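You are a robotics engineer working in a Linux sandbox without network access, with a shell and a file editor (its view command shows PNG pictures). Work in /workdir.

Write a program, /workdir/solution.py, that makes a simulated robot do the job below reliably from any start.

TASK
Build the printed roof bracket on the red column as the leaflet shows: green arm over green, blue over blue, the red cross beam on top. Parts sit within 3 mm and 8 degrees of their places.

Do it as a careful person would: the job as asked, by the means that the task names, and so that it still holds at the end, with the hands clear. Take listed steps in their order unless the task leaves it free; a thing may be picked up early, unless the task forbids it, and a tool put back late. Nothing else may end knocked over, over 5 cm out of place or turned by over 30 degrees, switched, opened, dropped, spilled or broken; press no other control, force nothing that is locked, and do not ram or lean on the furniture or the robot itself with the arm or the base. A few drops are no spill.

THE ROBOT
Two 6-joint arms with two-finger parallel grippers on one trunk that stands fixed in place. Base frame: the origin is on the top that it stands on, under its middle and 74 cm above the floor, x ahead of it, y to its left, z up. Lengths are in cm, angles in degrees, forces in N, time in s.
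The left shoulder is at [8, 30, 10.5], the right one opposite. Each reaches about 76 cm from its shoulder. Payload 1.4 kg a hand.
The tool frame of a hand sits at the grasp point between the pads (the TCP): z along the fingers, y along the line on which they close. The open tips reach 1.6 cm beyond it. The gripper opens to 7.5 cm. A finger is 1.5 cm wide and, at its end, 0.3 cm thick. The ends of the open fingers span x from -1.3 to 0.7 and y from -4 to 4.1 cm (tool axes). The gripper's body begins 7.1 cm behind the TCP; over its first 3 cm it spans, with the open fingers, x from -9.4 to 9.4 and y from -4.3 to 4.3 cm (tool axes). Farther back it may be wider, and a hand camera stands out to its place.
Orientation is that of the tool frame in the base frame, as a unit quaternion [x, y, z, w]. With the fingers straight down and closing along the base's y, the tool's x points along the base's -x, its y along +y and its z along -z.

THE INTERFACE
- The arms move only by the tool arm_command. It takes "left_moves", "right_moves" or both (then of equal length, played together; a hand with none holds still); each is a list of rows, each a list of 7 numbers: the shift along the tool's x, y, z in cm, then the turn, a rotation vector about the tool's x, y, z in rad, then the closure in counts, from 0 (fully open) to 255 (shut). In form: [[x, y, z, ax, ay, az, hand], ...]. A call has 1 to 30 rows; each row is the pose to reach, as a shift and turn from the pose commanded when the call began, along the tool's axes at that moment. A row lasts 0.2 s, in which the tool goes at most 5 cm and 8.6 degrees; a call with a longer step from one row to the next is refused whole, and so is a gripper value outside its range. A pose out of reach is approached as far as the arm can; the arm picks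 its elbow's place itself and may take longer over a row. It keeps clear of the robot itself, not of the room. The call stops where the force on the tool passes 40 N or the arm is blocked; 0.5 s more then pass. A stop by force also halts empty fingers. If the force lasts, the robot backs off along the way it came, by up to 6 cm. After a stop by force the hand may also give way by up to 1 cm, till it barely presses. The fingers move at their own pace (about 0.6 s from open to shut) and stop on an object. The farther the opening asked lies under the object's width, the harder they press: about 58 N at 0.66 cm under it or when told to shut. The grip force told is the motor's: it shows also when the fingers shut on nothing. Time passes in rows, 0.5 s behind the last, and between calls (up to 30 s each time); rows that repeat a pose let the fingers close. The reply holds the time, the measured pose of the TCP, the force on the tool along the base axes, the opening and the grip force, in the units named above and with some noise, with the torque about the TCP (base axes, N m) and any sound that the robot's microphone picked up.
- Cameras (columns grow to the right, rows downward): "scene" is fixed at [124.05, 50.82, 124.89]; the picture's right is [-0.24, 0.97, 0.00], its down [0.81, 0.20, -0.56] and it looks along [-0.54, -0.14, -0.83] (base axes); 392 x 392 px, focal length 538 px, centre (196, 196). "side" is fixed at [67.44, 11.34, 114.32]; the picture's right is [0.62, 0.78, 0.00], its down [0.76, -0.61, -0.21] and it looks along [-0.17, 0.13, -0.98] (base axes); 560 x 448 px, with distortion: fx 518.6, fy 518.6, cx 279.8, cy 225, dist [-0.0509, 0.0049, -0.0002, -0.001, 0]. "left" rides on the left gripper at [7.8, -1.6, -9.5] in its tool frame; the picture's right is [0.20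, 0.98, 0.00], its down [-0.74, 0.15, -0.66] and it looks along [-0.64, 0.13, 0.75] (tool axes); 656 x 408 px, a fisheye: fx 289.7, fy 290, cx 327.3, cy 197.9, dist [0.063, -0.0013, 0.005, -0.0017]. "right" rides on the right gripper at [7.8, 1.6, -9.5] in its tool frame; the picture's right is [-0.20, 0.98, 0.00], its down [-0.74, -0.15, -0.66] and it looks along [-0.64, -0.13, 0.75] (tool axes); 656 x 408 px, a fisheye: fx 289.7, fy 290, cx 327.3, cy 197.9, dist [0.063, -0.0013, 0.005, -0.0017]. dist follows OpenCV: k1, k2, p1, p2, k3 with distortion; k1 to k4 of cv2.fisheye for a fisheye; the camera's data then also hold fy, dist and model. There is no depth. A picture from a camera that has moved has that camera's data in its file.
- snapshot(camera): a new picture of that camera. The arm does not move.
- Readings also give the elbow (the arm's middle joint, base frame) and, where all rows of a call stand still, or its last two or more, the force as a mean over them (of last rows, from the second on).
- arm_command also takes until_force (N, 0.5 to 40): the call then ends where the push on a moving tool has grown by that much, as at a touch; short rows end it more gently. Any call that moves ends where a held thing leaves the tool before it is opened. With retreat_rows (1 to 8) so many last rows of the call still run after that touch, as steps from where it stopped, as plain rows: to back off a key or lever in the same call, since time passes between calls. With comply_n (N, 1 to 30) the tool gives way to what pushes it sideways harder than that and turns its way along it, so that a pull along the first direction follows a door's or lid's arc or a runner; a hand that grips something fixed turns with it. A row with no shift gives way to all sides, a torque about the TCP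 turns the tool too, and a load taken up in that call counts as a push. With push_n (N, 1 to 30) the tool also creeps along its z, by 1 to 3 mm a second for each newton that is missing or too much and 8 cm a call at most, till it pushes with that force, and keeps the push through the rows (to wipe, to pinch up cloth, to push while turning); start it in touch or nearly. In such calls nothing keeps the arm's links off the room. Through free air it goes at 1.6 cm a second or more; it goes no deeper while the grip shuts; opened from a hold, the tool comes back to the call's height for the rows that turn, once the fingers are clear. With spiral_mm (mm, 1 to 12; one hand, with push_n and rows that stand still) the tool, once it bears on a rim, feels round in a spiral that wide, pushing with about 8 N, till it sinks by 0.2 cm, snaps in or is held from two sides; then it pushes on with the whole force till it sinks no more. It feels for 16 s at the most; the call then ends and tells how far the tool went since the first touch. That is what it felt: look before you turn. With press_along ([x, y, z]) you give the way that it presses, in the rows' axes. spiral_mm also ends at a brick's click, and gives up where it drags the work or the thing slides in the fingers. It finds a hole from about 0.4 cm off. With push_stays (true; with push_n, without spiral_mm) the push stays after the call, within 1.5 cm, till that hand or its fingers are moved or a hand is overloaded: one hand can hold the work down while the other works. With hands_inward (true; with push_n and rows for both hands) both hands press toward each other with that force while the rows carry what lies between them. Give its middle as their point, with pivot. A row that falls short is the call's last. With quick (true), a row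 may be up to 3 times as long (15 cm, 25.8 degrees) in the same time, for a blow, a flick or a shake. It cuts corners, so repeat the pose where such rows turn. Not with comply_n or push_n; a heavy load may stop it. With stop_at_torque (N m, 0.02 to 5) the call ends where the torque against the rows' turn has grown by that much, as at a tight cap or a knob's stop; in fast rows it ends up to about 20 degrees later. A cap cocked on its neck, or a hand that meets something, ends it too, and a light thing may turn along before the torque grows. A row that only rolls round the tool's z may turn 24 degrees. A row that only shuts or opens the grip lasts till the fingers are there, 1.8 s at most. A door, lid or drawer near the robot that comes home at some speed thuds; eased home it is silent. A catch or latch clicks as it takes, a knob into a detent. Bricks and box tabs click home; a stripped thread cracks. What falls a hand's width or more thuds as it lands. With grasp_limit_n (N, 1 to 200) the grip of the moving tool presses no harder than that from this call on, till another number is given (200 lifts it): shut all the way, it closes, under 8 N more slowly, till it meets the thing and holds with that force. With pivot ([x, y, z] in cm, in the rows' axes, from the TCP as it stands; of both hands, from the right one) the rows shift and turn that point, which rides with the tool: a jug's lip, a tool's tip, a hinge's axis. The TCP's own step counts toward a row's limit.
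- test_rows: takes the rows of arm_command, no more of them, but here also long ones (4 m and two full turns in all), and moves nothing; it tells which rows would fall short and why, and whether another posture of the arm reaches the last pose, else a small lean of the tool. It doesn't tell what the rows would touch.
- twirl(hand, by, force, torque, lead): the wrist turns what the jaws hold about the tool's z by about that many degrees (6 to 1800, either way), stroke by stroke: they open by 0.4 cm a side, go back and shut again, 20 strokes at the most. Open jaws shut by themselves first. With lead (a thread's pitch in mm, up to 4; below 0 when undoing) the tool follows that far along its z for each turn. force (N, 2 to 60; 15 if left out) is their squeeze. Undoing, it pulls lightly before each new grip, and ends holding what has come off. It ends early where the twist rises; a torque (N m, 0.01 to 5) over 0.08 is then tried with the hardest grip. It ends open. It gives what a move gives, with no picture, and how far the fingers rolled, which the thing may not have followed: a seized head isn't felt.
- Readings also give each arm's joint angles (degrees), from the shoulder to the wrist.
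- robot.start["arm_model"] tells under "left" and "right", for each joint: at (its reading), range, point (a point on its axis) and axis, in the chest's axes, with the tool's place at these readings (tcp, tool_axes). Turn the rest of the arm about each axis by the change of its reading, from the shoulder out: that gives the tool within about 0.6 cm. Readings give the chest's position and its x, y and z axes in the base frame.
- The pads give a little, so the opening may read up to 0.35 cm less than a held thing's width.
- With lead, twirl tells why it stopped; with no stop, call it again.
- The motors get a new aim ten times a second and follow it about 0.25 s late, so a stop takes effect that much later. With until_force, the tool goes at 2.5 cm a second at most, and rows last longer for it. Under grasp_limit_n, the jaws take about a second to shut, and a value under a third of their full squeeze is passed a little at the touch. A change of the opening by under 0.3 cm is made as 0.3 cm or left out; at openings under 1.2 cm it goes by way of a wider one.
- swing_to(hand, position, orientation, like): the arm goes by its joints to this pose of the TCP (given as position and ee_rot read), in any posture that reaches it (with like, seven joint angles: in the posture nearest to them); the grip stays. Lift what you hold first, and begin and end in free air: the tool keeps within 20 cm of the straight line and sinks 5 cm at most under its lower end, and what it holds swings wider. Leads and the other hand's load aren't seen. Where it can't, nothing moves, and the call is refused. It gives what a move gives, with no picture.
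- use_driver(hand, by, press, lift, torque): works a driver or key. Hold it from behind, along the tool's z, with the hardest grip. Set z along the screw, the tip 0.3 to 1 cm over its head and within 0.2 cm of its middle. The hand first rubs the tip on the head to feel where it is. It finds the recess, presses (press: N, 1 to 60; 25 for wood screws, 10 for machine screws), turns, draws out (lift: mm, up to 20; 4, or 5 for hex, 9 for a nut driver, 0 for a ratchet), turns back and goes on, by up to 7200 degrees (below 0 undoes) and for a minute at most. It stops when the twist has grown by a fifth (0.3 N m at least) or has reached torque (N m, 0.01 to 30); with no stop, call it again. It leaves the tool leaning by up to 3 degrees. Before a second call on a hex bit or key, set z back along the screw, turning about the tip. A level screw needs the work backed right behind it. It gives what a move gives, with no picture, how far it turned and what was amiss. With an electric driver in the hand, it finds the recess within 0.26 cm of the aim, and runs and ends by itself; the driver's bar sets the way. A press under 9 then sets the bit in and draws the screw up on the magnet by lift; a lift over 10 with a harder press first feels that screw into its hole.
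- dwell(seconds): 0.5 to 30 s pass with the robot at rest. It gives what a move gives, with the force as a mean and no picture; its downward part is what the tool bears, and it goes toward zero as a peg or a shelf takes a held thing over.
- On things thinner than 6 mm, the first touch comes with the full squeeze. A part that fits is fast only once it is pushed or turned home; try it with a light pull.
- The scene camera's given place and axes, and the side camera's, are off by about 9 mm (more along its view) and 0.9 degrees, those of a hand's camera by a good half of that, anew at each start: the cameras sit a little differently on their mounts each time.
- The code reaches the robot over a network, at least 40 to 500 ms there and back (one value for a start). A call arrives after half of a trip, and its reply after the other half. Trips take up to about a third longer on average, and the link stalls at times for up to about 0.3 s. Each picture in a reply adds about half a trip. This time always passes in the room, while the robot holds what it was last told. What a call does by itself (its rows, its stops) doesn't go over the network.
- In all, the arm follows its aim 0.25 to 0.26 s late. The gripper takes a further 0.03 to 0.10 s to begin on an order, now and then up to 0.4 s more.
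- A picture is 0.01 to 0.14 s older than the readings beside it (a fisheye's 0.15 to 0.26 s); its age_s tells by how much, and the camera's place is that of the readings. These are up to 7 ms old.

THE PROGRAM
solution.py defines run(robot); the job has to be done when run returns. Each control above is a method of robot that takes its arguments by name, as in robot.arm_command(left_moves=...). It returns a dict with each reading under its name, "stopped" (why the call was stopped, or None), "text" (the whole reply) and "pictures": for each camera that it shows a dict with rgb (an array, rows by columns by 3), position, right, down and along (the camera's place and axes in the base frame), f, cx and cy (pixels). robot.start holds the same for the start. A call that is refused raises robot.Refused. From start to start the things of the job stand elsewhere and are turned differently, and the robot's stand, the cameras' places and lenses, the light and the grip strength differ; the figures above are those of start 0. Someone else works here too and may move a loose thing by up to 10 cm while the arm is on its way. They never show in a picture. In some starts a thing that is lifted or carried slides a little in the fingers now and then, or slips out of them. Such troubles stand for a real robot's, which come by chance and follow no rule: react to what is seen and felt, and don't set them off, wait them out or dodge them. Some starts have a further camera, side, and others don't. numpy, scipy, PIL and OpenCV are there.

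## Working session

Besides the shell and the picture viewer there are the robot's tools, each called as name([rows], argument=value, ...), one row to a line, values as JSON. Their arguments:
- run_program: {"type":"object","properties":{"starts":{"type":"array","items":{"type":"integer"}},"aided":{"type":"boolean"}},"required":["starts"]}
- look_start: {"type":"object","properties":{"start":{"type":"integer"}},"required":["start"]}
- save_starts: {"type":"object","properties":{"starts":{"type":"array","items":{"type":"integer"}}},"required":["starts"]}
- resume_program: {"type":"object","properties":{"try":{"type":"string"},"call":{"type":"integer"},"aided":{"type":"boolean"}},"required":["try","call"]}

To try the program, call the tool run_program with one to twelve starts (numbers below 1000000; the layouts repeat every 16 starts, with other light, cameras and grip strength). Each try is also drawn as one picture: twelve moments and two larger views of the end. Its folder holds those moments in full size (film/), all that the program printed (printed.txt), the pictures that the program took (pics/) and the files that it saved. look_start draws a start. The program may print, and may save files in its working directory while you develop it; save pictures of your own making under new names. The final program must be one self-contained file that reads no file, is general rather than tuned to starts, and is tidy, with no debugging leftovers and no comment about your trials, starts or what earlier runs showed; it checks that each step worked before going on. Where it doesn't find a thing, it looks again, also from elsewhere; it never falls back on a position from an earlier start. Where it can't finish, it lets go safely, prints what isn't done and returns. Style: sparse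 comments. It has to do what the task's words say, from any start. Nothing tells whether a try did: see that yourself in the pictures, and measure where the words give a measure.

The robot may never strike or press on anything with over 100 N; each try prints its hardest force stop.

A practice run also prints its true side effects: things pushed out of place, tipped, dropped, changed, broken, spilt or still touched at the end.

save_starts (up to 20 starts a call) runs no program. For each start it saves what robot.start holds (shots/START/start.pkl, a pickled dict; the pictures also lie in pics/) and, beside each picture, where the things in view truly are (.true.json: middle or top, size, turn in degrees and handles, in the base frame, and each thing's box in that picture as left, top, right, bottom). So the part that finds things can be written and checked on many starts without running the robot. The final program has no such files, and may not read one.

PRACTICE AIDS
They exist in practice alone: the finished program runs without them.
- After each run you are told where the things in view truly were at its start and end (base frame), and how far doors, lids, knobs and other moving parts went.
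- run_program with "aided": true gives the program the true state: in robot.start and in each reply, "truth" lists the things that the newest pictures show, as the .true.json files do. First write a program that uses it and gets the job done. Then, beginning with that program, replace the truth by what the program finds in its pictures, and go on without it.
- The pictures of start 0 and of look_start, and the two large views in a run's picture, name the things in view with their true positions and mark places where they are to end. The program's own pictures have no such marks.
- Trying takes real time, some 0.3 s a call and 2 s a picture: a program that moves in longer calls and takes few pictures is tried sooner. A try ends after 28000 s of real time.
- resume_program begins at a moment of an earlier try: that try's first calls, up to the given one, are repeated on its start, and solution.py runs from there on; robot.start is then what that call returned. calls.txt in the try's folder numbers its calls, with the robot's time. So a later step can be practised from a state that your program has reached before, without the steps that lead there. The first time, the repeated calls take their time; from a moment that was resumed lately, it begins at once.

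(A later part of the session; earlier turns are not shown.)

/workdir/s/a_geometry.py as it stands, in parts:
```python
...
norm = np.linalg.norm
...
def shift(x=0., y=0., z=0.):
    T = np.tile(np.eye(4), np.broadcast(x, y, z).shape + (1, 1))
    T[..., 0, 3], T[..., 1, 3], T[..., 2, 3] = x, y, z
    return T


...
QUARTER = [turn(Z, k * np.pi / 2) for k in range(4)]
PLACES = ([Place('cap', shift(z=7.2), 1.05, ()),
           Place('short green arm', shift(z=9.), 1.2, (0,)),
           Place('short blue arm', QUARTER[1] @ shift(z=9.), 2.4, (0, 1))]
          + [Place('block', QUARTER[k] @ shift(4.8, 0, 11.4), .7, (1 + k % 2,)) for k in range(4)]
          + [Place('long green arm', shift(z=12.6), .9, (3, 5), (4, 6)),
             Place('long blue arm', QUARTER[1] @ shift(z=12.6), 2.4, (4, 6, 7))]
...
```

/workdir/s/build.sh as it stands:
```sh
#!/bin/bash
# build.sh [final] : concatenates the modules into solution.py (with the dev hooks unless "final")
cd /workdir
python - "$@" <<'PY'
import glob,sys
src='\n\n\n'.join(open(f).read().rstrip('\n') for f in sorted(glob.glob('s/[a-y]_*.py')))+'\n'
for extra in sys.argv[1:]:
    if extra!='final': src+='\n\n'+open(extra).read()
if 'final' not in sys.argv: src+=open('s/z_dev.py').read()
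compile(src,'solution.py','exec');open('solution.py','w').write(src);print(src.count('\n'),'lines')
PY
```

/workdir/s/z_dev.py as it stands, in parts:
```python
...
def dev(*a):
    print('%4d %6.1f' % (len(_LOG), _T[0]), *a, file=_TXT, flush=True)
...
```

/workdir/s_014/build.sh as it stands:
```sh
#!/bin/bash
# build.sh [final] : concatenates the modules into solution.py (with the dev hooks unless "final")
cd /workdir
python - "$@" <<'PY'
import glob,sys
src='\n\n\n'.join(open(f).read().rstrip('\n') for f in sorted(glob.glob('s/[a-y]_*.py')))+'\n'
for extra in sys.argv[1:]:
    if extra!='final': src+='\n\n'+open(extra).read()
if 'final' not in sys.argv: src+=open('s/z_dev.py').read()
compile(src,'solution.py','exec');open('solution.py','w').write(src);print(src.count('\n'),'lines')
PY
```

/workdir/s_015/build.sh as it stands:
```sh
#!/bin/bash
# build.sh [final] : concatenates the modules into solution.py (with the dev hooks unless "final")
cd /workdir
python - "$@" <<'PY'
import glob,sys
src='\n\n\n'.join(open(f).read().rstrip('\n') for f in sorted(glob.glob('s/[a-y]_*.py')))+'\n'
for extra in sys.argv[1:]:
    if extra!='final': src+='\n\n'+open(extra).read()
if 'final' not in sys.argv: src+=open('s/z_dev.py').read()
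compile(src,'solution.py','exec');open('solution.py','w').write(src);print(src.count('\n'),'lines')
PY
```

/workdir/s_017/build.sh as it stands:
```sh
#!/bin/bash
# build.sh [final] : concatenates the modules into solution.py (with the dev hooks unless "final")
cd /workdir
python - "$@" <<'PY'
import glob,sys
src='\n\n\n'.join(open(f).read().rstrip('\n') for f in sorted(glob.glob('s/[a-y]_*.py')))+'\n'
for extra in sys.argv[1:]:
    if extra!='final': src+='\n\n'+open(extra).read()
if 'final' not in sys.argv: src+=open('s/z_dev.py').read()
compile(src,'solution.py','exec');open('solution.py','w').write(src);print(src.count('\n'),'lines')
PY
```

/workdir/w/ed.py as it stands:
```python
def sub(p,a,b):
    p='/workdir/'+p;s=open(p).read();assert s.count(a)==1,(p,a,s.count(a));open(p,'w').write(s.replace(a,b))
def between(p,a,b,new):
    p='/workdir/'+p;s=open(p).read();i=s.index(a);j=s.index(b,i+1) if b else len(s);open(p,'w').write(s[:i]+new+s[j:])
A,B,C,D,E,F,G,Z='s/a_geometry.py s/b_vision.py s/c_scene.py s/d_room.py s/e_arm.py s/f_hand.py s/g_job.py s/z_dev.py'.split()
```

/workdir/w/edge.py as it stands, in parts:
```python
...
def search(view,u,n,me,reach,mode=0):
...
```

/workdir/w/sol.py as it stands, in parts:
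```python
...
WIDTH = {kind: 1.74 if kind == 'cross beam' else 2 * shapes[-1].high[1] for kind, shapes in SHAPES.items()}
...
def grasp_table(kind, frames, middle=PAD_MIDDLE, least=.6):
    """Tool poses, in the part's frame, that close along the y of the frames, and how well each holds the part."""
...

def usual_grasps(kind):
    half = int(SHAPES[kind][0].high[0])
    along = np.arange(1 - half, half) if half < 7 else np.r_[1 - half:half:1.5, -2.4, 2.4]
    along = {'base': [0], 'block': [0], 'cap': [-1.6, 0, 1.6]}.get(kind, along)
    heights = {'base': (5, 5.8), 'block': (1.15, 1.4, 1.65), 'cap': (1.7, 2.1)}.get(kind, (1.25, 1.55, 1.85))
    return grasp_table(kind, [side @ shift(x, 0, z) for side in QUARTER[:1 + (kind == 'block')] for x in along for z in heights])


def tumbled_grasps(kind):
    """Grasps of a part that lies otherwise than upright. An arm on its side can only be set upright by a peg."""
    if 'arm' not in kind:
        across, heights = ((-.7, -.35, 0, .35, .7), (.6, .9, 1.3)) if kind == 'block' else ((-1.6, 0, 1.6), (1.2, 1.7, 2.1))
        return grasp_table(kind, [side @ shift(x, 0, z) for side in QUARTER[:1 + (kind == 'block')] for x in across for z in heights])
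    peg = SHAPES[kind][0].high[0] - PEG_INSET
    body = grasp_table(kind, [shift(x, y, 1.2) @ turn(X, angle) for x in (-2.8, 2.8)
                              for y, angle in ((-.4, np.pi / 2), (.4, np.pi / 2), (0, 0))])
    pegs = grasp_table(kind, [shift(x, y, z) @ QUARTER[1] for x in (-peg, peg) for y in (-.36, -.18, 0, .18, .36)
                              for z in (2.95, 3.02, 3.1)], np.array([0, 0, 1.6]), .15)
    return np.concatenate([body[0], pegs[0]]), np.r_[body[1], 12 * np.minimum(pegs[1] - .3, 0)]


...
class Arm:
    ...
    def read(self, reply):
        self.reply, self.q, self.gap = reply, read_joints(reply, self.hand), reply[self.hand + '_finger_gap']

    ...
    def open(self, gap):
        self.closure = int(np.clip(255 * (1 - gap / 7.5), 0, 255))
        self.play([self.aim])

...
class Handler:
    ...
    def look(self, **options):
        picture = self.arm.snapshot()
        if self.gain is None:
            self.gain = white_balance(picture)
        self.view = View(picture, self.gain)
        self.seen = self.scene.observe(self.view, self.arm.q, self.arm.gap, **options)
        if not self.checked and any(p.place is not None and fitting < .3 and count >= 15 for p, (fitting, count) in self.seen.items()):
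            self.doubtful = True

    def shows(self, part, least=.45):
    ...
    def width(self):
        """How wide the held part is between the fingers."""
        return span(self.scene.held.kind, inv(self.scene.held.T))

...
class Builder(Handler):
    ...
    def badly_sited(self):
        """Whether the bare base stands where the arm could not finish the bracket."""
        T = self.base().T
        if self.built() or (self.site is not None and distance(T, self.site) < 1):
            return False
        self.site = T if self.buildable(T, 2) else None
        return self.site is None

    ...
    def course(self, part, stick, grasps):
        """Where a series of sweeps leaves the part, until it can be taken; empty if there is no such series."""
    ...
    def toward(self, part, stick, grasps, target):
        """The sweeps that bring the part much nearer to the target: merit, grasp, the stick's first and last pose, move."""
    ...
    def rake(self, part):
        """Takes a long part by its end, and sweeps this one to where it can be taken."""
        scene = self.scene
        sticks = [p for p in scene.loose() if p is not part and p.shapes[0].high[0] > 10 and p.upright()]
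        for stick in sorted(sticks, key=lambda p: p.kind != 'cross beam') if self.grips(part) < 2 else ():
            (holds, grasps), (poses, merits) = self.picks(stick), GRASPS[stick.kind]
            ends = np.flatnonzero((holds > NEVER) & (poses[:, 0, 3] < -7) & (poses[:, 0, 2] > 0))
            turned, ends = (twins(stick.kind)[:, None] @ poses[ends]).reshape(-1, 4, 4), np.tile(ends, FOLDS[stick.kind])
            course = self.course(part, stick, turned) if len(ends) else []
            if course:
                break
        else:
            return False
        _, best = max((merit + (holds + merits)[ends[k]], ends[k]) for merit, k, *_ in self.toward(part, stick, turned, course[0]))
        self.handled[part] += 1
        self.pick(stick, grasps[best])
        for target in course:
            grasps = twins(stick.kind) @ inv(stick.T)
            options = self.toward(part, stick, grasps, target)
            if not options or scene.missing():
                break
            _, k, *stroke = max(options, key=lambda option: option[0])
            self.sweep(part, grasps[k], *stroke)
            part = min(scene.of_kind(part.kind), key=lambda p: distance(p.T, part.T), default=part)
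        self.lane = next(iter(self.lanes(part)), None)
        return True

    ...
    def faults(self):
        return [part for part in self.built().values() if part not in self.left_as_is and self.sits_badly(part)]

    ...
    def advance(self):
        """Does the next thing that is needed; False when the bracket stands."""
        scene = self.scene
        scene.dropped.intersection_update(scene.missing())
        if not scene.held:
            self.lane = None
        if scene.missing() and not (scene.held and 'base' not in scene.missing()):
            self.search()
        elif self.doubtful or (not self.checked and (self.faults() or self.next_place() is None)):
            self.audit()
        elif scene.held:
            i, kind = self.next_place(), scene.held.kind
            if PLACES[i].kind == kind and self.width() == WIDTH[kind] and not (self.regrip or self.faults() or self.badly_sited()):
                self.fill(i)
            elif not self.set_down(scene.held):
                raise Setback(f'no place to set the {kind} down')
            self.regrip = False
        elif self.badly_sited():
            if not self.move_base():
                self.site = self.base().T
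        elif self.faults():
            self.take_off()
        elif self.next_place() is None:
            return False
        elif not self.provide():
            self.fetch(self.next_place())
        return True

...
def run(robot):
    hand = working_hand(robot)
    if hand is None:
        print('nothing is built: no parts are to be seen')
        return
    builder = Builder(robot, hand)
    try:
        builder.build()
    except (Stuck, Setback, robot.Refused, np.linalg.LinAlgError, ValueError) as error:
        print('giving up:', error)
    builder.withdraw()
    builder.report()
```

```bash
cd /workdir; cat > w/endst.py <<'EOF'
import glob,re,sys,numpy as np
for d in sorted(sum([glob.glob('/workdir/runs/%s_*'%a) for a in sys.argv[1:]],[])):
    try: L=open(d+'/dev.txt').read().splitlines()
    except OSError: continue
    def get(tag): return {int(l.split()[3]):np.array(re.search(r'\[(.*?)\]',l).group(1).split(),float) for l in L if ' %s '%tag in l}
    E,P=get('END'),get('PLACED')
    if len(E)<14: continue
    print(d[-11:],'max %.1f'%max(np.linalg.norm(e[:3]) for e in E.values()),'yaw cap %4.1f S %4.1f %4.1f L %4.1f %4.1f X %4.1f'%tuple(E[i][5] for i in (0,1,2,7,8,13)),'tang %4.1f'%np.mean([E[i][1] for i in (9,10,11,12)]),'centre',E[13][:2],'| placed tang %4.1f max %.1f'%(np.mean([P[i][1] for i in (9,10,11,12)]),max(np.linalg.norm(P[i][:3]) for i in (9,10,11,12))))
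EOF
python w/endst.py 024 025 026 027
```

```text
024_start38 max 1.3 yaw cap  0.7 S -0.1  0.2 L  0.1 -0.2 X -0.1 tang -0.1 centre [-1.1 -0.2] | placed tang  1.0 max 1.9
024_start40 max 1.3 yaw cap  0.6 S  0.9  0.7 L  0.5  0.2 X  0.1 tang  0.6 centre [-0.6  0.1] | placed tang  1.5 max 2.8
024_start41 max 1.9 yaw cap  0.8 S  1.1  0.3 L  0.8  0.2 X  0.2 tang  0.7 centre [ 0. -1.] | placed tang  2.0 max 2.7
024_start42 max 1.6 yaw cap -0.4 S  0.5 -0.5 L  0.1 -0.2 X -0.2 tang -0.2 centre [-0.3  1. ] | placed tang -0.1 max 1.6
024_start43 max 2.2 yaw cap -0.4 S  0.3 -0.5 L  0.2 -0.3 X -0.2 tang -0.3 centre [-1.2  0.3] | placed tang -0.6 max 3.0
024_start47 max 1.4 yaw cap -1.2 S -0.2 -0.8 L -0.1 -0.4 X -0.3 tang -0.2 centre [-0.6 -0.1] | placed tang -1.4 max 3.6
024_start51 max 0.9 yaw cap  0.2 S  0.1  0.2 L -0.0  0.2 X  0.2 tang -0.1 centre [-0.2 -0.5] | placed tang  0.3 max 1.1
025_start44 max 1.5 yaw cap  0.2 S  0.5  0.3 L  0.7  0.3 X  0.3 tang  0.6 centre [-0.5  0.2] | placed tang  1.2 max 2.4
025_start45 max 1.4 yaw cap -0.0 S  0.4 -0.1 L  0.4 -0.0 X  0.5 tang  0.6 centre [-0.   0.2] | placed tang -0.8 max 1.7
025_start48 max 1.6 yaw cap -0.3 S -0.0 -0.3 L -0.1 -0.3 X -0.1 tang -0.4 centre [-1.3 -0.2] | placed tang  0.2 max 2.0
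025_start49 max 1.4 yaw cap  0.9 S  0.9  0.3 L  0.6  0.1 X  0.3 tang  0.5 centre [-0.1 -0.2] | placed tang  1.3 max 3.2
025_start50 max 1.1 yaw cap  0.8 S  0.5  0.6 L  0.7  0.3 X  0.6 tang  0.7 centre [ 0.7 -0. ] | placed tang  1.6 max 3.0
025_start52 max 2.3 yaw cap  0.2 S  0.8  0.4 L  0.7  0.6 X  0.4 tang  0.9 centre [0.6 0.8] | placed tang  0.7 max 2.7
025_start53 max 2.8 yaw cap  0.2 S  0.3 -0.2 L -0.0 -0.2 X  0.0 tang  0.1 centre [-0.1  2. ] | placed tang -0.3 max 1.6
025_start54 max 1.8 yaw cap  0.4 S  0.9  0.4 L  1.0  0.5 X  0.2 tang  0.8 centre [-0.   0.6] | placed tang  2.2 max 4.1
025_start55 max 1.6 yaw cap  0.8 S  0.8  0.7 L  0.6  0.3 X  0.2 tang  0.5 centre [-0.3  0.1] | placed tang  2.7 max 4.4
025_start56 max 2.8 yaw cap  0.2 S  0.2  0.1 L  0.4  0.1 X  0.0 tang  0.4 centre [-0.8  0.7] | placed tang  1.3 max 3.4
026_start57 max 1.7 yaw cap -0.1 S -0.0 -0.1 L  0.2  0.1 X -0.1 tang  0.1 centre [ 0.7 -1.3] | placed tang  0.3 max 1.8
026_start58 max 1.8 yaw cap  0.9 S  0.8  0.7 L  0.6  0.1 X  0.1 tang  0.3 centre [ 0.1 -1.3] | placed tang  2.2 max 3.6
026_start60 max 1.7 yaw cap -0.4 S  0.2  0.3 L  0.1 -0.1 X  0.1 tang  0.0 centre [-0.1 -1.3] | placed tang  0.5 max 2.8
026_start61 max 1.2 yaw cap  0.3 S -0.2 -0.3 L -0.1 -0.2 X -0.3 tang -0.4 centre [-0.4 -0.4] | placed tang -0.7 max 1.3
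026_start62 max 1.3 yaw cap  0.4 S  0.5  0.2 L  0.5  0.1 X  0.1 tang  0.2 centre [ 0.7 -0.3] | placed tang  0.6 max 1.7
026_start64 max 1.1 yaw cap -0.2 S -0.2 -0.0 L -0.1 -0.4 X -0.2 tang -0.2 centre [-0.3 -0.5] | placed tang -0.5 max 1.4
026_start65 max 1.0 yaw cap  0.0 S  0.3  0.5 L  0.4  0.3 X  0.2 tang  0.3 centre [0. 0.] | placed tang  0.1 max 0.8
026_start72 max 1.5 yaw cap  0.2 S  0.2  0.3 L  0.2  0.2 X  0.2 tang  0.2 centre [0.1 0.2] | placed tang  0.9 max 1.8
027_start59 max 1.6 yaw cap  0.1 S  0.1  0.2 L  0.6  0.3 X  0.5 tang  0.7 centre [0.4 0.6] | placed tang  0.5 max 2.2
027_start63 max 1.7 yaw cap  0.1 S  0.5  0.4 L  0.8  0.4 X  0.5 tang  0.8 centre [-0.5  0.6] | placed tang  1.5 max 2.8
027_start67 max 1.7 yaw cap -0.0 S  0.8  0.2 L  0.6  0.4 X  0.4 tang  0.6 centre [0.7 0.7] | placed tang  0.5 max 1.4
027_start68 max 1.3 yaw cap  0.4 S  0.3 -0.1 L  0.4  0.3 X  0.1 tang  0.3 centre [ 0.4 -0.2] | placed tang  1.6 max 3.0
027_start70 max 2.0 yaw cap -0.7 S -0.1 -0.3 L -0.2 -0.1 X  0.1 tang -0.0 centre [-0.1  1.4] | placed tang -0.2 max 2.3
027_start73 max 1.9 yaw cap -0.3 S -0.4 -0.4 L -0.1 -0.8 X -0.3 tang -0.5 centre [ 0.7 -0. ] | placed tang  1.1 max 2.5
027_start75 max 2.4 yaw cap -0.9 S -0.3 -0.3 L -0.2 -0.2 X -0.1 tang -0.5 centre [ 0.2 -1.1] | placed tang  0.0 max 1.7
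027_start79 max 1.8 yaw cap  0.2 S  0.4  0.1 L  0.4  0.2 X  0.1 tang  0.3 centre [-0.1 -1. ] | placed tang  1.2 max 2.2
```

```bash
cd /workdir; awk '$1>=112 && $1<=146' runs/027_start59/dev.txt | cut -c1-150; echo ...; awk '$1>=62 && $1<=76 || $1>=128 && $1<=143' runs/027_start75/dev.txt | cut -c1-150; sed -n '128,132p' runs/027_start59/calls.txt; sed -n '68,72p' runs/027_start75/calls.txt
```

```text
 112  263.6     glide [0.6 -0.7 0.7 -0.1 -0.4 -0.3]
 113  265.2     glide [-0.9 -0.1 -0.3 -0.0 0.0 -0.2]
 114  265.2   look n=15 held 1.00/42 [-0.2 -0.5 -1.5 0.2 -0.2 -0.2] B:0.55/33
 118  272.0     home 0.25 [-0.3 -0.1 0.1 -0.0 -0.0 -0.0]
 119  274.2     glide [0.8 -0.1 1.1 -0.0 -0.3 0.0]
 120  275.9     glide [0.7 -0.2 0.8 -0.0 -0.3 0.0]
 120  275.9     tipped 0.00
 121  277.8     glide [0.5 -0.1 0.9 -0.0 -0.2 0.1]
 121  277.8     home 0.49 [0.3 -0.4 -0.8 -0.0 -0.2 0.3]
 124  282.1   look n=15  B:0.69/36 B:0.55/29
 124  282.1 PLACED 1 short green arm [-1.0 0.3 0.1 -0.1 -0.3 0.4] goal [-0.5 0.2 0.1 -0.0 0.0 0.3] (0.9647058823529412, 85)
 124  282.1 PICK short blue arm [  3.06 -17.78   0.01] grasp [4.3  0.   1.96] lean 30 [101. -38. 153.  49. -25. -58.]
 125  288.9     travel 1 free 2.2 [-0.59  0.35 -0.25 -0.12  0.47  0.57]
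 128  291.0   look n=15  CB:0.00/99 C0:0.67/42 P:0.55/80 SG1:0.00/99
 129  294.5     glide [0.1 0.3 0.2 -0.2 0.0 0.2]
 129  294.5     home 0.43 [0.1 0.3 0.2 -0.2 0.0 0.2]
 130  296.5 SETBACK right hand out of reach, approached as far as the arm can
 133  304.9     travel 1 free 2.1 [ 0.15 -0.21  0.31  0.02 -0.06 -0.1 ]
 135  306.3   look n=15  B:0.58/33
 136  312.0     travel 1 free 3.0 [ 0.23  0.18  0.24 -0.27 -0.23 -0.44]
 137  312.0   look n=15  B:0.54/28 B:0.64/47
 138  316.8     travel 1 free 3.0 [ 0.1  -0.01  0.06 -0.01 -0.09 -0.27]
 139  316.8   look n=15  B:0.67/27 SB:0.57/58
 139  316.8 AUDIT
 139  316.8 PICK short blue arm [  3.04 -17.78  -0.  ] grasp [4.51 0.   2.19] lean 8 [ 80. -22. 144.  52.  -4. -40.]
 141  327.4     travel 2 free 2.5 [-0.58 -0.06  0.02 -0.12  0.49  0.58]
 144  329.3   look n=15  CB:0.64/53 B:0.00/99
 145  333.2     glide [-0.2 0.5 1.7 0.2 0.0 -0.0]
 145  333.2     home 0.55 [-0.2 0.5 1.7 0.2 0.0 -0.0]
 146  335.4     glide [-0.0 0.4 1.0 0.1 0.0 -0.1]
...
  62  128.0   look n=15  B:0.55/29
  62  128.0 PICK cap [ 16.11 -32.23   0.01] grasp [1.29 0.   2.85] lean -8 [ 13. -17. 144.  61.  -4.  36.]
  64  139.3     travel 2 free 1.9 [-0.11 -0.18  0.06  0.16 -0.09  0.01]
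  67  140.4   look n=15  B:0.67/18 SB:0.00/99
  68  143.8     glide [0.0 -0.8 4.4 -0.1 -0.1 -0.3]
  69  144.8     home 0.29 [-0.2 0.0 3.1 -0.1 -0.1 -0.1]
  70  145.8 SETBACK right hand out of reach, approached as far as the arm can
  71  148.0 PICK cap [ 16.1  -32.23   0.01] grasp [-0.   -1.29  2.85] lean -8 [-26. -13. 140.  61.   2. -15.]
  73  157.3     travel 3 free 1.4 [-0.12  0.19 -0.31  0.09 -0.06 -0.  ]
  76  158.7   look n=15 
 128  239.5     glide [0.2 -0.3 1.0 0.2 -0.1 -0.3]
 129  240.7     glide [0.3 -0.0 0.3 0.2 -0.1 -0.2]
 129  240.7     tipped 0.00
 130  242.1     glide [0.3 -0.1 0.8 0.2 -0.0 -0.2]
 130  242.1     home 0.84 [0.3 -0.4 -0.9 0.2 -0.0 -0.2]
 133  245.8   look n=15  B:0.53/30
 133  245.8 PLACED 1 short green arm [-1.5 -0.6 0.1 0.0 -0.3 -0.3] goal [-0.3 -0.3 0.1 -0.0 -0.0 -0.4] (0.972972972972973, 74)
 133  245.8 PICK short blue arm [  3.08 -17.79   0.02] grasp [4.3  0.   1.96] lean 30 [101. -38. 154.  49. -25. -58.]
 134  252.1     travel 1 free 2.3 [-0.97 -0.34 -0.06  0.11  0.51  0.7 ]
 137  253.3   look n=15  CB:0.00/99 P:0.62/82 SG1:0.50/36
 138  256.0     glide [-0.2 -0.3 1.3 -0.2 0.3 -0.0]
 138  256.0     home 0.37 [-0.2 -0.3 1.3 -0.2 0.3 -0.0]
 139  257.6 SETBACK right hand out of reach, approached as far as the arm can
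 140  259.7 PICK short blue arm [  3.05 -17.78   0.01] grasp [4.51 0.   2.19] lean 7 [ 80. -21. 144.  52.  -4. -40.]
 142  265.5     travel 2 free 1.8 [ 0.04 -0.44  0.16 -0.01  0.13  0.31]
128 291.4 s snapshot
129 294.5 s arm_command
130 296.5 s arm_command
131 299.1 s arm_command
132 300.4 s swing_to
68 143.8 s arm_command
69 144.8 s arm_command
70 145.8 s arm_command
71 148.0 s arm_command
72 150.9 s swing_to
```

```bash
cd /workdir; cat > w/blk.py <<'EOF'
import glob,re,sys,numpy as np
np.set_printoptions(precision=1,suppress=True,linewidth=170)
V=lambda l:np.array(re.search(r'\[(.*?)\]',l).group(1).split(),float)
rows=[]
for d in sorted(sum([glob.glob('/workdir/runs/%s_*'%a) for a in sys.argv[1:]],[])):
    try: L=open(d+'/dev.txt').read().splitlines()
    except OSError: continue
    kind=None
    for i,l in enumerate(L):
        if ' PICK' in l: kind='block' if 'block' in l else None;lean=l.split('lean')[1].split()[0]
        if ' PUT' in l and kind and V(l)[2]>5:
            goal=V(l);j=i+1
            while j<len(L) and not any(t in L[j] for t in ('PLACED','SETBACK')): j+=1
            S=L[i:j+1];h=[k for k,x in enumerate(S) if 'home' in x]
            if not h: continue
            k=h[0];n=int(S[k].split()[0])-int(S[k-1].split()[0])
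            pre=[V(x) for x in S[:k] if 'glide' in x][-1]
            rows.append((d[-11:],S[k].split()[0],goal[2],n,pre[:3],V(S[k])[:3],V(S[k+1])[:3],any('WIGGLE' in x for x in S),'SETBACK' in S[-1],lean))
print(len(rows),'wiggles',sum(r[7] for r in rows),'jams',sum(r[8] for r in rows))
lat=np.array([np.hypot(*r[6][:2]) for r in rows]);w=np.array([r[7] for r in rows]);n=np.array([r[3] for r in rows])
print('lateral after glide pct',np.percentile(lat[~w],[50,75,90,97]),'wiggled',np.percentile(lat[w],[10,50,90]))
print('pre lateral',np.percentile([np.hypot(*r[4][:2]) for r in rows],[50,75,90,97]))
for k in range(0,10): 
    if (n==k).any(): print('nudges',k,(n==k).sum(),'lat %.2f'%lat[n==k].mean(),'wig',w[n==k].sum())
for r in rows:
    if r[7]: print(*r)
EOF
python w/blk.py 024 025 026 027
```

```text
294 wiggles 18 jams 6
lateral after glide pct [0.6 0.9 1.2 1.5] wiggled [0.3 0.7 1.4]
pre lateral [0.5 0.9 1.1 1.4]
nudges 0 13 lat 0.51 wig 1
nudges 1 39 lat 0.54 wig 0
nudges 2 34 lat 0.72 wig 2
nudges 3 33 lat 0.63 wig 3
nudges 4 33 lat 0.64 wig 4
nudges 5 20 lat 0.78 wig 2
nudges 6 23 lat 0.72 wig 4
nudges 7 21 lat 0.62 wig 1
nudges 8 78 lat 0.72 wig 1
024_start41 652 15.05 6 [ 0.5 -0.4  1.3] [ 0.2 -0.3 -0.5] [-0.5  0.4  2.1] True False 38
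024_start42 250 11.47 3 [ 0.3 -0.   1.4] [-0.2  0.   1.1] [ 0.2 -0.   2.6] True False 22
024_start42 287 11.5 6 [ 0.   1.7 -0.9] [-0.3  0.1 -0.6] [-0.2 -0.5  2.1] True True 23
024_start42 533 15.06 5 [-0.6 -0.   0.4] [-0.1 -0.1  0.5] [ 1.  -0.7  3.2] True False 37
024_start43 498 15.1 6 [1.  0.2 1. ] [0.4 0.  0.3] [0.3 0.3 1.7] True False 30
024_start44 555 15.14 2 [-0.7 -0.9  0.2] [-0.1  0.1  0.7] [ 1.7 -0.3  2.3] True False 45
025_start52 487 11.5 7 [-0.7 -0.3 -0.7] [-0.1 -0.1  0.2] [0.6 0.4 2. ] True False -15
026_start58 163 11.44 3 [-0.5  0.1  0.2] [-0.1  0.2 -0. ] [ 0.8 -0.4  1.6] True True 30
026_start58 429 15.03 4 [ 0.7  0.  -0.9] [0.  0.3 0.5] [ 0.8 -0.7  1.3] True False 45
026_start60 367 11.43 3 [0.4 0.2 0.3] [-0.  -0.   0.5] [0.2 0.1 1. ] True True -15
026_start63 1478 11.45 4 [-1.  -0.3  0.7] [-0.1 -0.1 -0.8] [ 0.9 -0.6  2.6] True False 30
027_start70 407 11.43 6 [-0.7  0.3 -0.1] [ 0.1 -0.1 -1.4] [-0.3  0.3  2.4] True False 15
027_start70 554 14.94 4 [-0.   0.9  0.4] [-0.  -0.   1.2] [ 2.4 -0.   2.4] True True 23
027_start73 468 11.44 2 [-0.1  1.3 -0.7] [-0.   0.1 -0.6] [0.3 0.4 2. ] True False 15
027_start75 259 11.45 0 [ 0.2  0.8 -1. ] [-0.1 -0.3  1.2] [-0.2  0.3 -0.8] True False -15
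027_start75 487 15.07 5 [ 0.2 -0.   0.2] [ 0.1 -0.1  0.7] [0.3 0.3 3.5] True True 30
027_start75 505 15.07 4 [-0.3  0.1  1.3] [0.3 0.1 0.7] [ 0.4 -0.8  2.2] True False 30
027_start79 349 11.44 8 [-0.6 -0.7 -0. ] [-0.4  0.2 -2.6] [-0.8  0.4  1.7] True True 23
```

```bash
cd /workdir; cat s/b_vision.py; awk 'length>130{print FILENAME":"FNR": "length}' s/[a-y]*.py; awk '{n[int(length/10)]++} END{for(k=10;k<15;k++)print k*10,n[k]}' s/[a-y]*.py
```

```text
# ---------------------------------------------------------------- pictures

WOOD_COLOUR = np.array([185, 140, 92], np.float32)
TINTS = np.array([[0, 0, 0], [.68, .17, .15], [.62, .26, .12], [.5, .41, .09], [.2, .56, .24], [.16, .28, .56],
                  [.36, .33, .31], [.36, .33, .31]], np.float32)
TINT_RANGE = np.array([0, .27, .2, .12, .27, .27, .09, 1])
CELL = .25
Body = namedtuple('Body', 'shape T part')
Edges = namedtuple('Edges', 'body rays normals depths')


def hsv(image):
    return cv2.split(cv2.cvtColor(image.astype(np.float32) / 255, cv2.COLOR_RGB2HSV))


def white_balance(picture):
    h, s, v = hsv(picture['rgb'])
    wood = (h > 20) & (h < 45) & (s > .33) & (s < .72) & (v > .3)
    return (WOOD_COLOUR / np.median(picture['rgb'][wood], 0) if wood.mean() > .02 else np.ones(3)).astype(np.float32)


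def camera_pose(picture):
    axes = np.array([picture['right'], picture['down'], picture['along']]).T
    return pose(Rotation.from_matrix(axes).as_matrix(), picture['position'])


class View:
    """One picture. Points and rays are given in the camera's frame."""

    def __init__(self, picture, gain):
        self.lens, self.f = picture, picture['f']
        self.image = picture['rgb'].astype(np.float32) * gain
        h, s, v = hsv(cv2.GaussianBlur(self.image, (0, 0), .7))
        self.labels = np.zeros(h.shape, np.uint8)
        self.labels[s < .3] = GREY
        self.labels[(h > 24) & (h < 36) & (s >= .33)] = WOOD
        self.labels[(v < .4) & (s < .45)] = DARK
        for colour, low, high, vivid in ((RED, -14, 11, .5), (ORANGE, 11, 23, .64), (YELLOW, 34.5, 55, .62),
                                         (YELLOW, 39, 55, .45), (GREEN, 65, 150, .3), (BLUE, 214, 260, .28)):
            self.labels[((h - low) % 360 < high - low) & (s > vivid) & (v > .08)] = colour
        self.white = (s < .22) & (v > .55)
        black = cv2.morphologyEx((picture['rgb'].max(2) < 9).astype(np.uint8), cv2.MORPH_OPEN, np.ones((5, 5)))
        self.valid = cv2.erode(1 - black, np.ones((7, 7)), borderValue=0)

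    def project(self, P):
        lens, k = self.lens, self.lens.get('dist')
        if lens.get('model') == 'fisheye':
            r = np.hypot(P[..., 0], P[..., 1]) + 1e-9
            angle = np.minimum(np.arctan2(r, P[..., 2]), 1.5)
            scale = angle * np.polyval([k[3], k[2], k[1], k[0], 1], angle ** 2) / r
        else:
            scale = 1 / np.maximum(P[..., 2], 1e-3)
            if k is not None:
                scale = scale * (1 + k[0] * np.minimum((P[..., 0] ** 2 + P[..., 1] ** 2) * scale ** 2, 2))
        return np.stack([self.f * scale * P[..., 0] + lens['cx'],
                         lens.get('fy', self.f) * scale * P[..., 1] + lens['cy']], -1).astype(np.float32)

    def rays(self):
        """The line of sight of each pixel."""
        lens, angles = self.lens, np.linspace(0, 1.5, 300)
        rows, columns = np.indices(self.labels.shape)
        offsets = np.stack([columns - lens['cx'], (rows - lens['cy']) * self.f / lens.get('fy', self.f)], -1)
        radii = self.project(np.c_[np.sin(angles), 0 * angles, np.cos(angles)])[:, 0] - lens['cx']
        angle = np.interp(norm(offsets, axis=2, keepdims=True), radii, angles)
        return np.concatenate([np.sin(angle) * unit(offsets), np.cos(angle)], 2)

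    def sample(self, layer, P, smooth=False):
        uv = self.project(P if P.ndim == 3 else P[:, None])
        values = cv2.remap(layer, uv, None, cv2.INTER_LINEAR if smooth else cv2.INTER_NEAREST)
        return values if P.ndim == 3 else values[:, 0]

    def across(self, layer, edges, pixels, smooth=False):
        steps = np.atleast_2d(pixels)[..., None] / self.f
        return self.sample(layer, edges.rays[:, None] + steps * edges.normals[:, None], smooth)

    def contour(self, body):
        shape, T = body.shape, body.T
        sight = shape.points - inv(T)[:3, 3]
        rim = np.flatnonzero((sight * shape.faces1).sum(1) * (sight * shape.faces2).sum(1) < 0)
        P = apply(T, shape.points[rim])
        rays, depths = unit(P), norm(P, axis=1)
        normals = np.cross(shape.tangents[rim] @ T[:3, :3].T, rays)
        length = norm(normals, axis=1) * shape.step * self.f / depths
        outward = (shape.faces1[rim] + shape.faces2[rim]) @ T[:3, :3].T
        normals = unit(normals) * np.sign((normals * outward).sum(1))[:, None]
        keep = np.diff(np.floor(np.cumsum(np.minimum(1, length / 3))), prepend=0) > 0
        keep &= self.sample(self.valid, P) > 0
        return rays[keep], normals[keep], depths[keep]

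    def outline(self, bodies, which):
        """Where the given bodies should show a clear border against something of another colour."""
        found = [(np.full(len(c[0]), i),) + c for i in which for c in [self.contour(bodies[i])]]
        edges = Edges(*map(np.concatenate, zip(*found)))
        rays = edges.rays[:, None] + np.array([-3, -.5, .5, 3])[:, None] / self.f * edges.normals[:, None]
        depth, hit = (a.reshape(-1, 4) for a in trace(bodies, unit(rays).reshape(-1, 3)))
        colours = np.array([b.shape.colour for b in bodies] + [WOOD])
        seen, own = colours[hit], colours[edges.body]
        clear = ((hit[:, 1] == edges.body) & (seen[:, 0] == own) & (seen[:, 2] != own) & (seen[:, 3] == seen[:, 2])
                 & (depth[:, 2] > edges.depths - .05) & (depth[:, 3] > edges.depths - .3))
        return Edges(*(a[clear] for a in edges)), own[clear]

    def rough_border(self, edges, colours, reach):
        """Pixels from each edge sample to the nearest end of its colour."""
        steps = np.arange(-reach.max() - 4, reach.max() + 4.1)
        inside = self.across(self.labels, edges, steps) == colours[:, None]
        total = np.cumsum(np.c_[np.zeros(len(inside)), inside], 1)
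        at = np.arange(4, len(steps) - 4)
        drop = (2 * total[:, at] - total[:, at - 3] - total[:, at + 3]) / 3
        offset = steps[at] - .5
        best = (drop - .25 * np.abs(offset) / reach[:, None] - 9 * (np.abs(offset) > reach[:, None])).argmax(1)
        return offset[None, best], drop[None, np.arange(len(best)), best] > .6

    def fine_border(self, edges, colours, reach):
        """The same to a fraction of a pixel: once by tint alone, which ignores shading, and once by any contrast."""
        steps = np.arange(-reach - 3, reach + 3.1, .5)
        rgb = self.across(self.image, edges, steps, True)
        finger, each, at = colours == DARK, np.arange(len(colours)), np.arange(6, len(steps) - 6)
        tint = (rgb + 2) / (rgb.sum(2, keepdims=True) + 6) - TINTS[colours][:, None]
        glare = (TINTS[GREY] - TINTS[colours])[:, None]
        paling = np.clip((tint * unit(glare)).sum(2, keepdims=True), 0, norm(glare, axis=2, keepdims=True))
        bright = np.log(rgb + 5)

        def rise(values):
            return (values[:, at + 2] + values[:, at + 3] - values[:, at - 2] - values[:, at - 3]) / 2

        by_tint = np.where(finger[:, None], .1 * rise(bright.max(2)), rise(norm(tint, axis=2)))
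        by_contrast = .15 * norm(rise(bright), axis=2) * ~finger[:, None]
        results = []
        for strength, strange, shading in ((by_tint, tint, ~finger), (by_contrast, tint - paling * unit(glare), 0 * each)):
            best = at[(strength * (1 - .3 * (steps[at] / (reach + .5)) ** 2)).argmax(1)]
            offset, sharp = self.refine(edges, steps[best], shading)
            fitting = norm(strange[each, best - 5], axis=1) < TINT_RANGE[colours]
            results.append((offset, sharp & fitting & (strength[each, best - 6] > .035)))
        return map(np.array, zip(*results))

    def refine(self, edges, start, shading):
        """Where the border lies when the light on both sides of it is mixed linearly."""
        offset = start
        for _ in range(3):
            light = 255 * (self.across(self.image, edges, offset[:, None] + np.arange(-2.5, 2.6, .5), True) / 255) ** 2.2
            inner = light[:, :2].mean(1)
            change = light[:, -2:].mean(1) - inner
            shade = unit(inner + 1e-3) * shading[:, None]
            axis = unit(change - .9 * shade * (change * shade).sum(1, keepdims=True))
            contrast = (change * axis).sum(1) + 1e-6
            share = ((light[:, 2:-2] - inner[:, None]) * axis[:, None]).sum(2) / contrast[:, None]
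            offset = offset + np.clip((.5 - share).sum(1) / 2, -1, 1)
        return offset, (contrast > 4) & (np.abs(offset - start) < 1.5)


def hand_bodies(T, gap):
    return [Body(shapes[side], T @ shift(y=side * gap / 2), name) for side in (-1, 1)
            for shapes, name in ((FINGERS, 'finger'), (KNUCKLES, None))] + [Body(PALM, T, None)]


def trace(bodies, rays):
    depth, hit = np.full(len(rays), np.inf), np.full(len(rays), -1)
    for i, body in enumerate(bodies):
        d = body.shape.cast(inv(body.T)[:3, 3], rays @ body.T[:3, :3])
        nearer = d < depth
        depth[nearer], hit[nearer] = d[nearer], i
    return depth, hit


def grid(centre, half, z, cell=CELL):
    steps = np.arange(-half, half + 1) * cell
    return np.stack(np.broadcast_arrays(centre[0] + steps, centre[1] + steps[:, None], z), -1)


def grow(mask, cells):
    return cv2.dilate(mask.astype(np.uint8), cv2.getStructuringElement(cv2.MORPH_ELLIPSE, (2 * cells + 1,) * 2)) > 0


class TopView:
    """A picture laid out on a level plane, in which upright parts are found by their outlines."""

    def __init__(self, view, camera, bodies, centre, reach):
        self.eye = camera[:3, 3]
        self.points = grid(centre, int(reach / CELL), 1.)
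        self.local = apply(inv(camera), self.points)
        self.labels = view.sample(view.labels, self.local)
        steep = self.eye[2] - 1 > .27 * norm(self.local, axis=2)
        self.valid = (view.sample(view.valid, self.local) > 0) & steep
        self.dull = grow(~grow(~np.isin(self.labels, (GREY, DARK)), 4), 5)
        self.bodies, self.camera = list(bodies), camera

    def covered(self, where):
        """What of the given cells lies behind things that are known already."""
        mask = np.zeros(self.valid.shape, bool)
        mask[where] = trace(self.bodies, unit(self.local[where]))[1] >= 0
        return mask

    def shadow(self, shape, T, centre, half):
        mask = np.zeros((2 * half + 1,) * 2, np.uint8)
        for piece in shape.pieces:
            sight = apply(T, piece) - self.eye
            flat = self.eye[:2] + sight[:, :2] * (1 - self.eye[2]) / np.minimum(sight[:, 2:], -1)
            corners = np.round(((flat - centre[:2]) / CELL + half) * 16).astype(np.int32)
            cv2.fillConvexPoly(mask, cv2.convexHull(corners), 1, shift=4)
        return mask

    def match(self, kind, blob):
        """The pose of a part of this kind that best covers the blob, its score, and whether it shows whole."""
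        shapes, cells = SHAPES[kind], np.argwhere(blob)
        row, col = cells.mean(0).round().astype(int)
        centre = self.points[row, col]
        slant = norm(centre[:2] - self.eye[:2]) / (self.eye[2] - centre[2])
        half = int((shapes[0].radius * 1.15 + (9 if kind == 'base' else 2.5) * slant + 1) / CELL)
        play = int(min(np.ptp(cells, axis=0).max() / 2 + 6, 40))
        size = half + play
        near = np.zeros_like(blob)
        near[max(0, row - size):row + size + 1, max(0, col - size):col + size + 1] = True

        def cut(layer):
            return np.pad(layer, size)[row:row + 2 * size + 1, col:col + 2 * size + 1]

        labels, known = cut(self.labels), cut(self.covered(near & self.valid))
        unknown = known | ~cut(self.valid) | (cut(self.dull) & (kind != 'base'))
        worth = [np.where(unknown, .05 - .3 * known, np.where(labels == s.colour, 1, -.8)).astype(np.float32)
                 * (.2 if s.colour == GREY else 1) for s in shapes]
        best = -np.inf, None
        for yaw in np.arange(0, 360 / FOLDS[kind], 10 if shapes[0].radius < 5 else 4) * DEG:
            T = shift(*centre[:2]) @ turn(Z, yaw)
            masks = [self.shadow(s, T, centre, half) for s in shapes]
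            masks[0] = masks[0] > sum(masks[1:])
            score = sum(cv2.matchTemplate(w, m.astype(np.float32), cv2.TM_CCORR) for w, m in zip(worth, masks))
            r, c = np.unravel_index(score.argmax(), score.shape)
            if score[r, c] > best[0]:
                best = score[r, c], shift((c - play) * CELL, (r - play) * CELL) @ T
        score, T = best
        masks = [self.shadow(s, T, centre, size) > 0 for s in shapes]
        whole, masks[0] = np.any(masks, 0), masks[0] > sum(masks[1:])
        ring = grow(whole, 4) & ~grow(whole, 2) & ~known & cut(self.valid)
        filled = min((labels[m & ~unknown] == s.colour).sum() / (m & ~unknown).sum().clip(1) for s, m in zip(shapes, masks))
        on_table = np.isin(labels[ring], (WOOD, RED, ORANGE, YELLOW, GREEN, BLUE)).sum() >= .5 * ring.sum()
        return score, T, filled > .6 and unknown[whole].mean() < .15 and on_table

    def find(self, region):
        """Parts that the known things don't account for."""
        found = []
        for colour in (RED, ORANGE, GREEN, BLUE, YELLOW):
            kinds = [k for k, shapes in SHAPES.items() if shapes[-1].colour == colour]
            left = (self.labels == colour) & self.valid
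            left &= ~grow(self.covered(left), 3)
            for _ in range(12):
                count, index, stats, _ = cv2.connectedComponentsWithStats(left.astype(np.uint8))
                if count < 2 or stats[1:, 4].max() * CELL ** 2 < (4 if colour == YELLOW else 11):
                    break
                blob = index == 1 + stats[1:, 4].argmax()
                if region(self.points[blob].mean(0)):
                    (_, T, whole), kind = max(((self.match(k, blob), k) for k in kinds), key=lambda m: m[0][0])
                    if whole:
                        found.append((kind, T))
                        self.bodies += [Body(s, inv(self.camera) @ T, None) for s in SHAPES[kind]]
                        blob = grow(self.covered(blob), 3) if self.covered(blob).any() else blob
                left &= ~blob
        return found


Blob = namedtuple('Blob', 'point ray area extent')
COMPASS = turn(Z, np.arange(16) * np.pi / 8)[:, :2, 0].T.astype(np.float32)


class Silhouette:
    """The patches of one colour in a picture that the known things don't account for."""

    def __init__(self, view, camera, bodies, colour):
        self.view, self.camera, self.eye = view, camera, camera[:3, 3]
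        rays, coloured = view.rays(), view.labels == colour
        depth, hit = (a.reshape(coloured.shape) for a in trace(bodies, rays.reshape(-1, 3)))
        known = np.array([b.shape.colour == colour or b.shape is LEAFLET for b in bodies] + [False])[hit]
        self.depth = (np.minimum(depth, 999) * view.valid).astype(np.float32)
        self.outside = cv2.distanceTransform((~coloured).astype(np.uint8), cv2.DIST_L2, 5)
        rays = rays @ camera[:3, :3].T
        depth = np.minimum(depth, self.eye[2] / np.maximum(-rays[..., 2], 1e-3)) - 1
        strange = grow(~grow(~coloured | grow(known, 4), 2), 2) & (view.valid > 0) & (depth < 75)
        count, index = cv2.connectedComponents(strange.astype(np.uint8))
        self.blobs = []
        for mask in (index == i for i in range(1, count)):
            ray, far = unit(rays[mask].mean(0)), np.median(depth[mask])
            area = mask.sum() * (far / view.f) ** 2
            if area > 1.5:
                self.blobs.append(Blob(self.eye + far * ray, ray, area, (np.argwhere(mask)[:, ::-1] @ COMPASS).max(0)))

    def near(self, point, radius):
        """The blob that lies nearest to the point, and any others within the radius."""
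        misses = [norm(np.cross(blob.ray, point - self.eye)) for blob in self.blobs]
        return [self.blobs[i] for i in np.argsort(misses) if misses[i] < max(radius, min(min(misses) + .01, 7))]

    def mismatch(self, points, blobs):
        """How far (cm) each set of points lies outside the colour, and falls short of covering the blobs."""
        view, P = self.view, apply(inv(self.camera), points).astype(np.float32)
        depth, pixels = norm(P, axis=2), view.project(P)
        hidden = cv2.remap(self.depth, pixels, None, cv2.INTER_NEAREST) < depth - .3
        outside = cv2.remap(self.outside, pixels, None, cv2.INTER_LINEAR) * ~hidden * depth / view.f
        short = (np.max([b.extent for b in blobs], 0) - (pixels @ COMPASS).max(1)) * depth[:, :1] / view.f
        return 3 * np.minimum(outside, 2).mean(1) + np.clip(short, 0, 2).mean(1)


def likely_poses(kind, silhouettes, point, random):
    """The poses near the point, of whatever tilt, that best explain the silhouettes."""
    shape = SHAPES[kind][0]
    for _ in range(3):
        seen = [(s, blobs) for s in silhouettes for blobs in [s.near(point, shape.radius - 2)] if blobs]
        across = [(np.eye(3) - np.outer(ray, ray), s.eye) for s, blobs in seen
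                  for ray in [unit(sum(b.ray * b.area for b in blobs))]] + [(.02 * np.eye(3), point)]
        point = np.linalg.solve(sum(A for A, _ in across), sum(A @ eye for A, eye in across))
    if len(seen) < 2:
        return []
    points = np.vstack([shape.corners, shape.points[::len(shape.points) // 50]]) - shape.centre
    rests = np.array([pose(T[:3, :3], np.zeros(3)) for T in tilts(kind, (0, 55, 90, 135, 180))])
    poses = (shift(*point) @ turn(Z, np.arange(0, 360, 24) * DEG)[:, None] @ rests).reshape(-1, 4, 4)
    half = shape.high - shape.centre
    scale = np.r_[1, 1, 1, 1 / np.hypot(half[[1, 2, 0]], half[[2, 0, 1]])]
    for step in np.geomspace(.15 * shape.radius, .04, 45):
        twists = random.normal(size=(10, len(poses), 6)) * (random.random((10, len(poses), 6)) < .5) * scale * step
        twists[0] = 0
        trials = poses @ exp(twists.reshape(-1, 6)).reshape(10, -1, 4, 4)
        P = apply(trials.reshape(-1, 4, 4), points)
        costs = (sum(s.mismatch(P, blobs) for s, blobs in seen) + np.maximum(0, -P[..., 2].min(1))).reshape(10, -1)
        order = np.argsort(costs.min(0))[:max(24, int(.95 * len(poses)))]
        poses = trials[costs.argmin(0)[order], order]
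    return list(poses @ shift(*-shape.centre))
s/d_room.py:208: 134
s/f_hand.py:37: 135
s/g_job.py:297: 131
s/g_job.py:549: 131
100 120
110 89
120 48
130 4
140 
```

```bash
cd /workdir/w && cat > e4.py <<'EOF'
from ed import *
sub(F,'''        if not self.checked and any(p.place is not None and fitting < .3 and count >= 15 for p, (fitting, count) in self.seen.items()):
            self.doubtful = True
''','''        absent = [p for p, (fitting, count) in self.seen.items() if fitting < .3 and count >= 15]
        self.doubtful |= not self.checked and any(p.place is not None for p in absent)
''')
sub(D,'''        return grasp_table(kind, [side @ shift(x, 0, z) for side in QUARTER[:1 + (kind == 'block')] for x in across for z in heights])
''','''        return level_grasps(kind, across, heights)
''')
sub(D,'''    return grasp_table(kind, [side @ shift(x, 0, z) for side in QUARTER[:1 + (kind == 'block')] for x in along for z in heights])
''','''    return level_grasps(kind, along, heights)
''')
sub(D,'''def usual_grasps(kind):
''','''def level_grasps(kind, along, heights):
    sides = QUARTER[:2 if kind == 'block' else 1]
    return grasp_table(kind, [side @ shift(x, 0, z) for side in sides for x in along for z in heights])


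def usual_grasps(kind):
''')
sub(G,'''            if PLACES[i].kind == kind and self.width() == WIDTH[kind] and not (self.regrip or self.faults() or self.badly_sited()):
''','''            ready = PLACES[i].kind == kind and self.width() == WIDTH[kind] and not self.regrip
            if ready and not self.faults() and not self.badly_sited():
''')
sub(G,'''        _, best = max((merit + (holds + merits)[ends[k]], ends[k]) for merit, k, *_ in self.toward(part, stick, turned, course[0]))
''','''        options = self.toward(part, stick, turned, course[0])
        _, best = max((worth + (holds + merits)[ends[k]], ends[k]) for worth, k, *_ in options)
''')
sub(G,'''    except (Stuck, Setback, robot.Refused, np.linalg.LinAlgError, ValueError) as error:
''','''    except (Stuck, Setback, robot.Refused, ValueError, LookupError) as error:
''')
EOF
python e4.py && python -c "
import numpy as np;print(np.__version__,issubclass(np.linalg.LinAlgError,ValueError))" && timeout 300 python fake.py 12 && cd .. && s/build.sh && cp -r s s_028
```

```text
2.3.5 True
12 B* CB ARC67>56/12 B* C SG SB B B B B LG LB B B B B CB calls 290 rows 1987 t30
2600 lines
```

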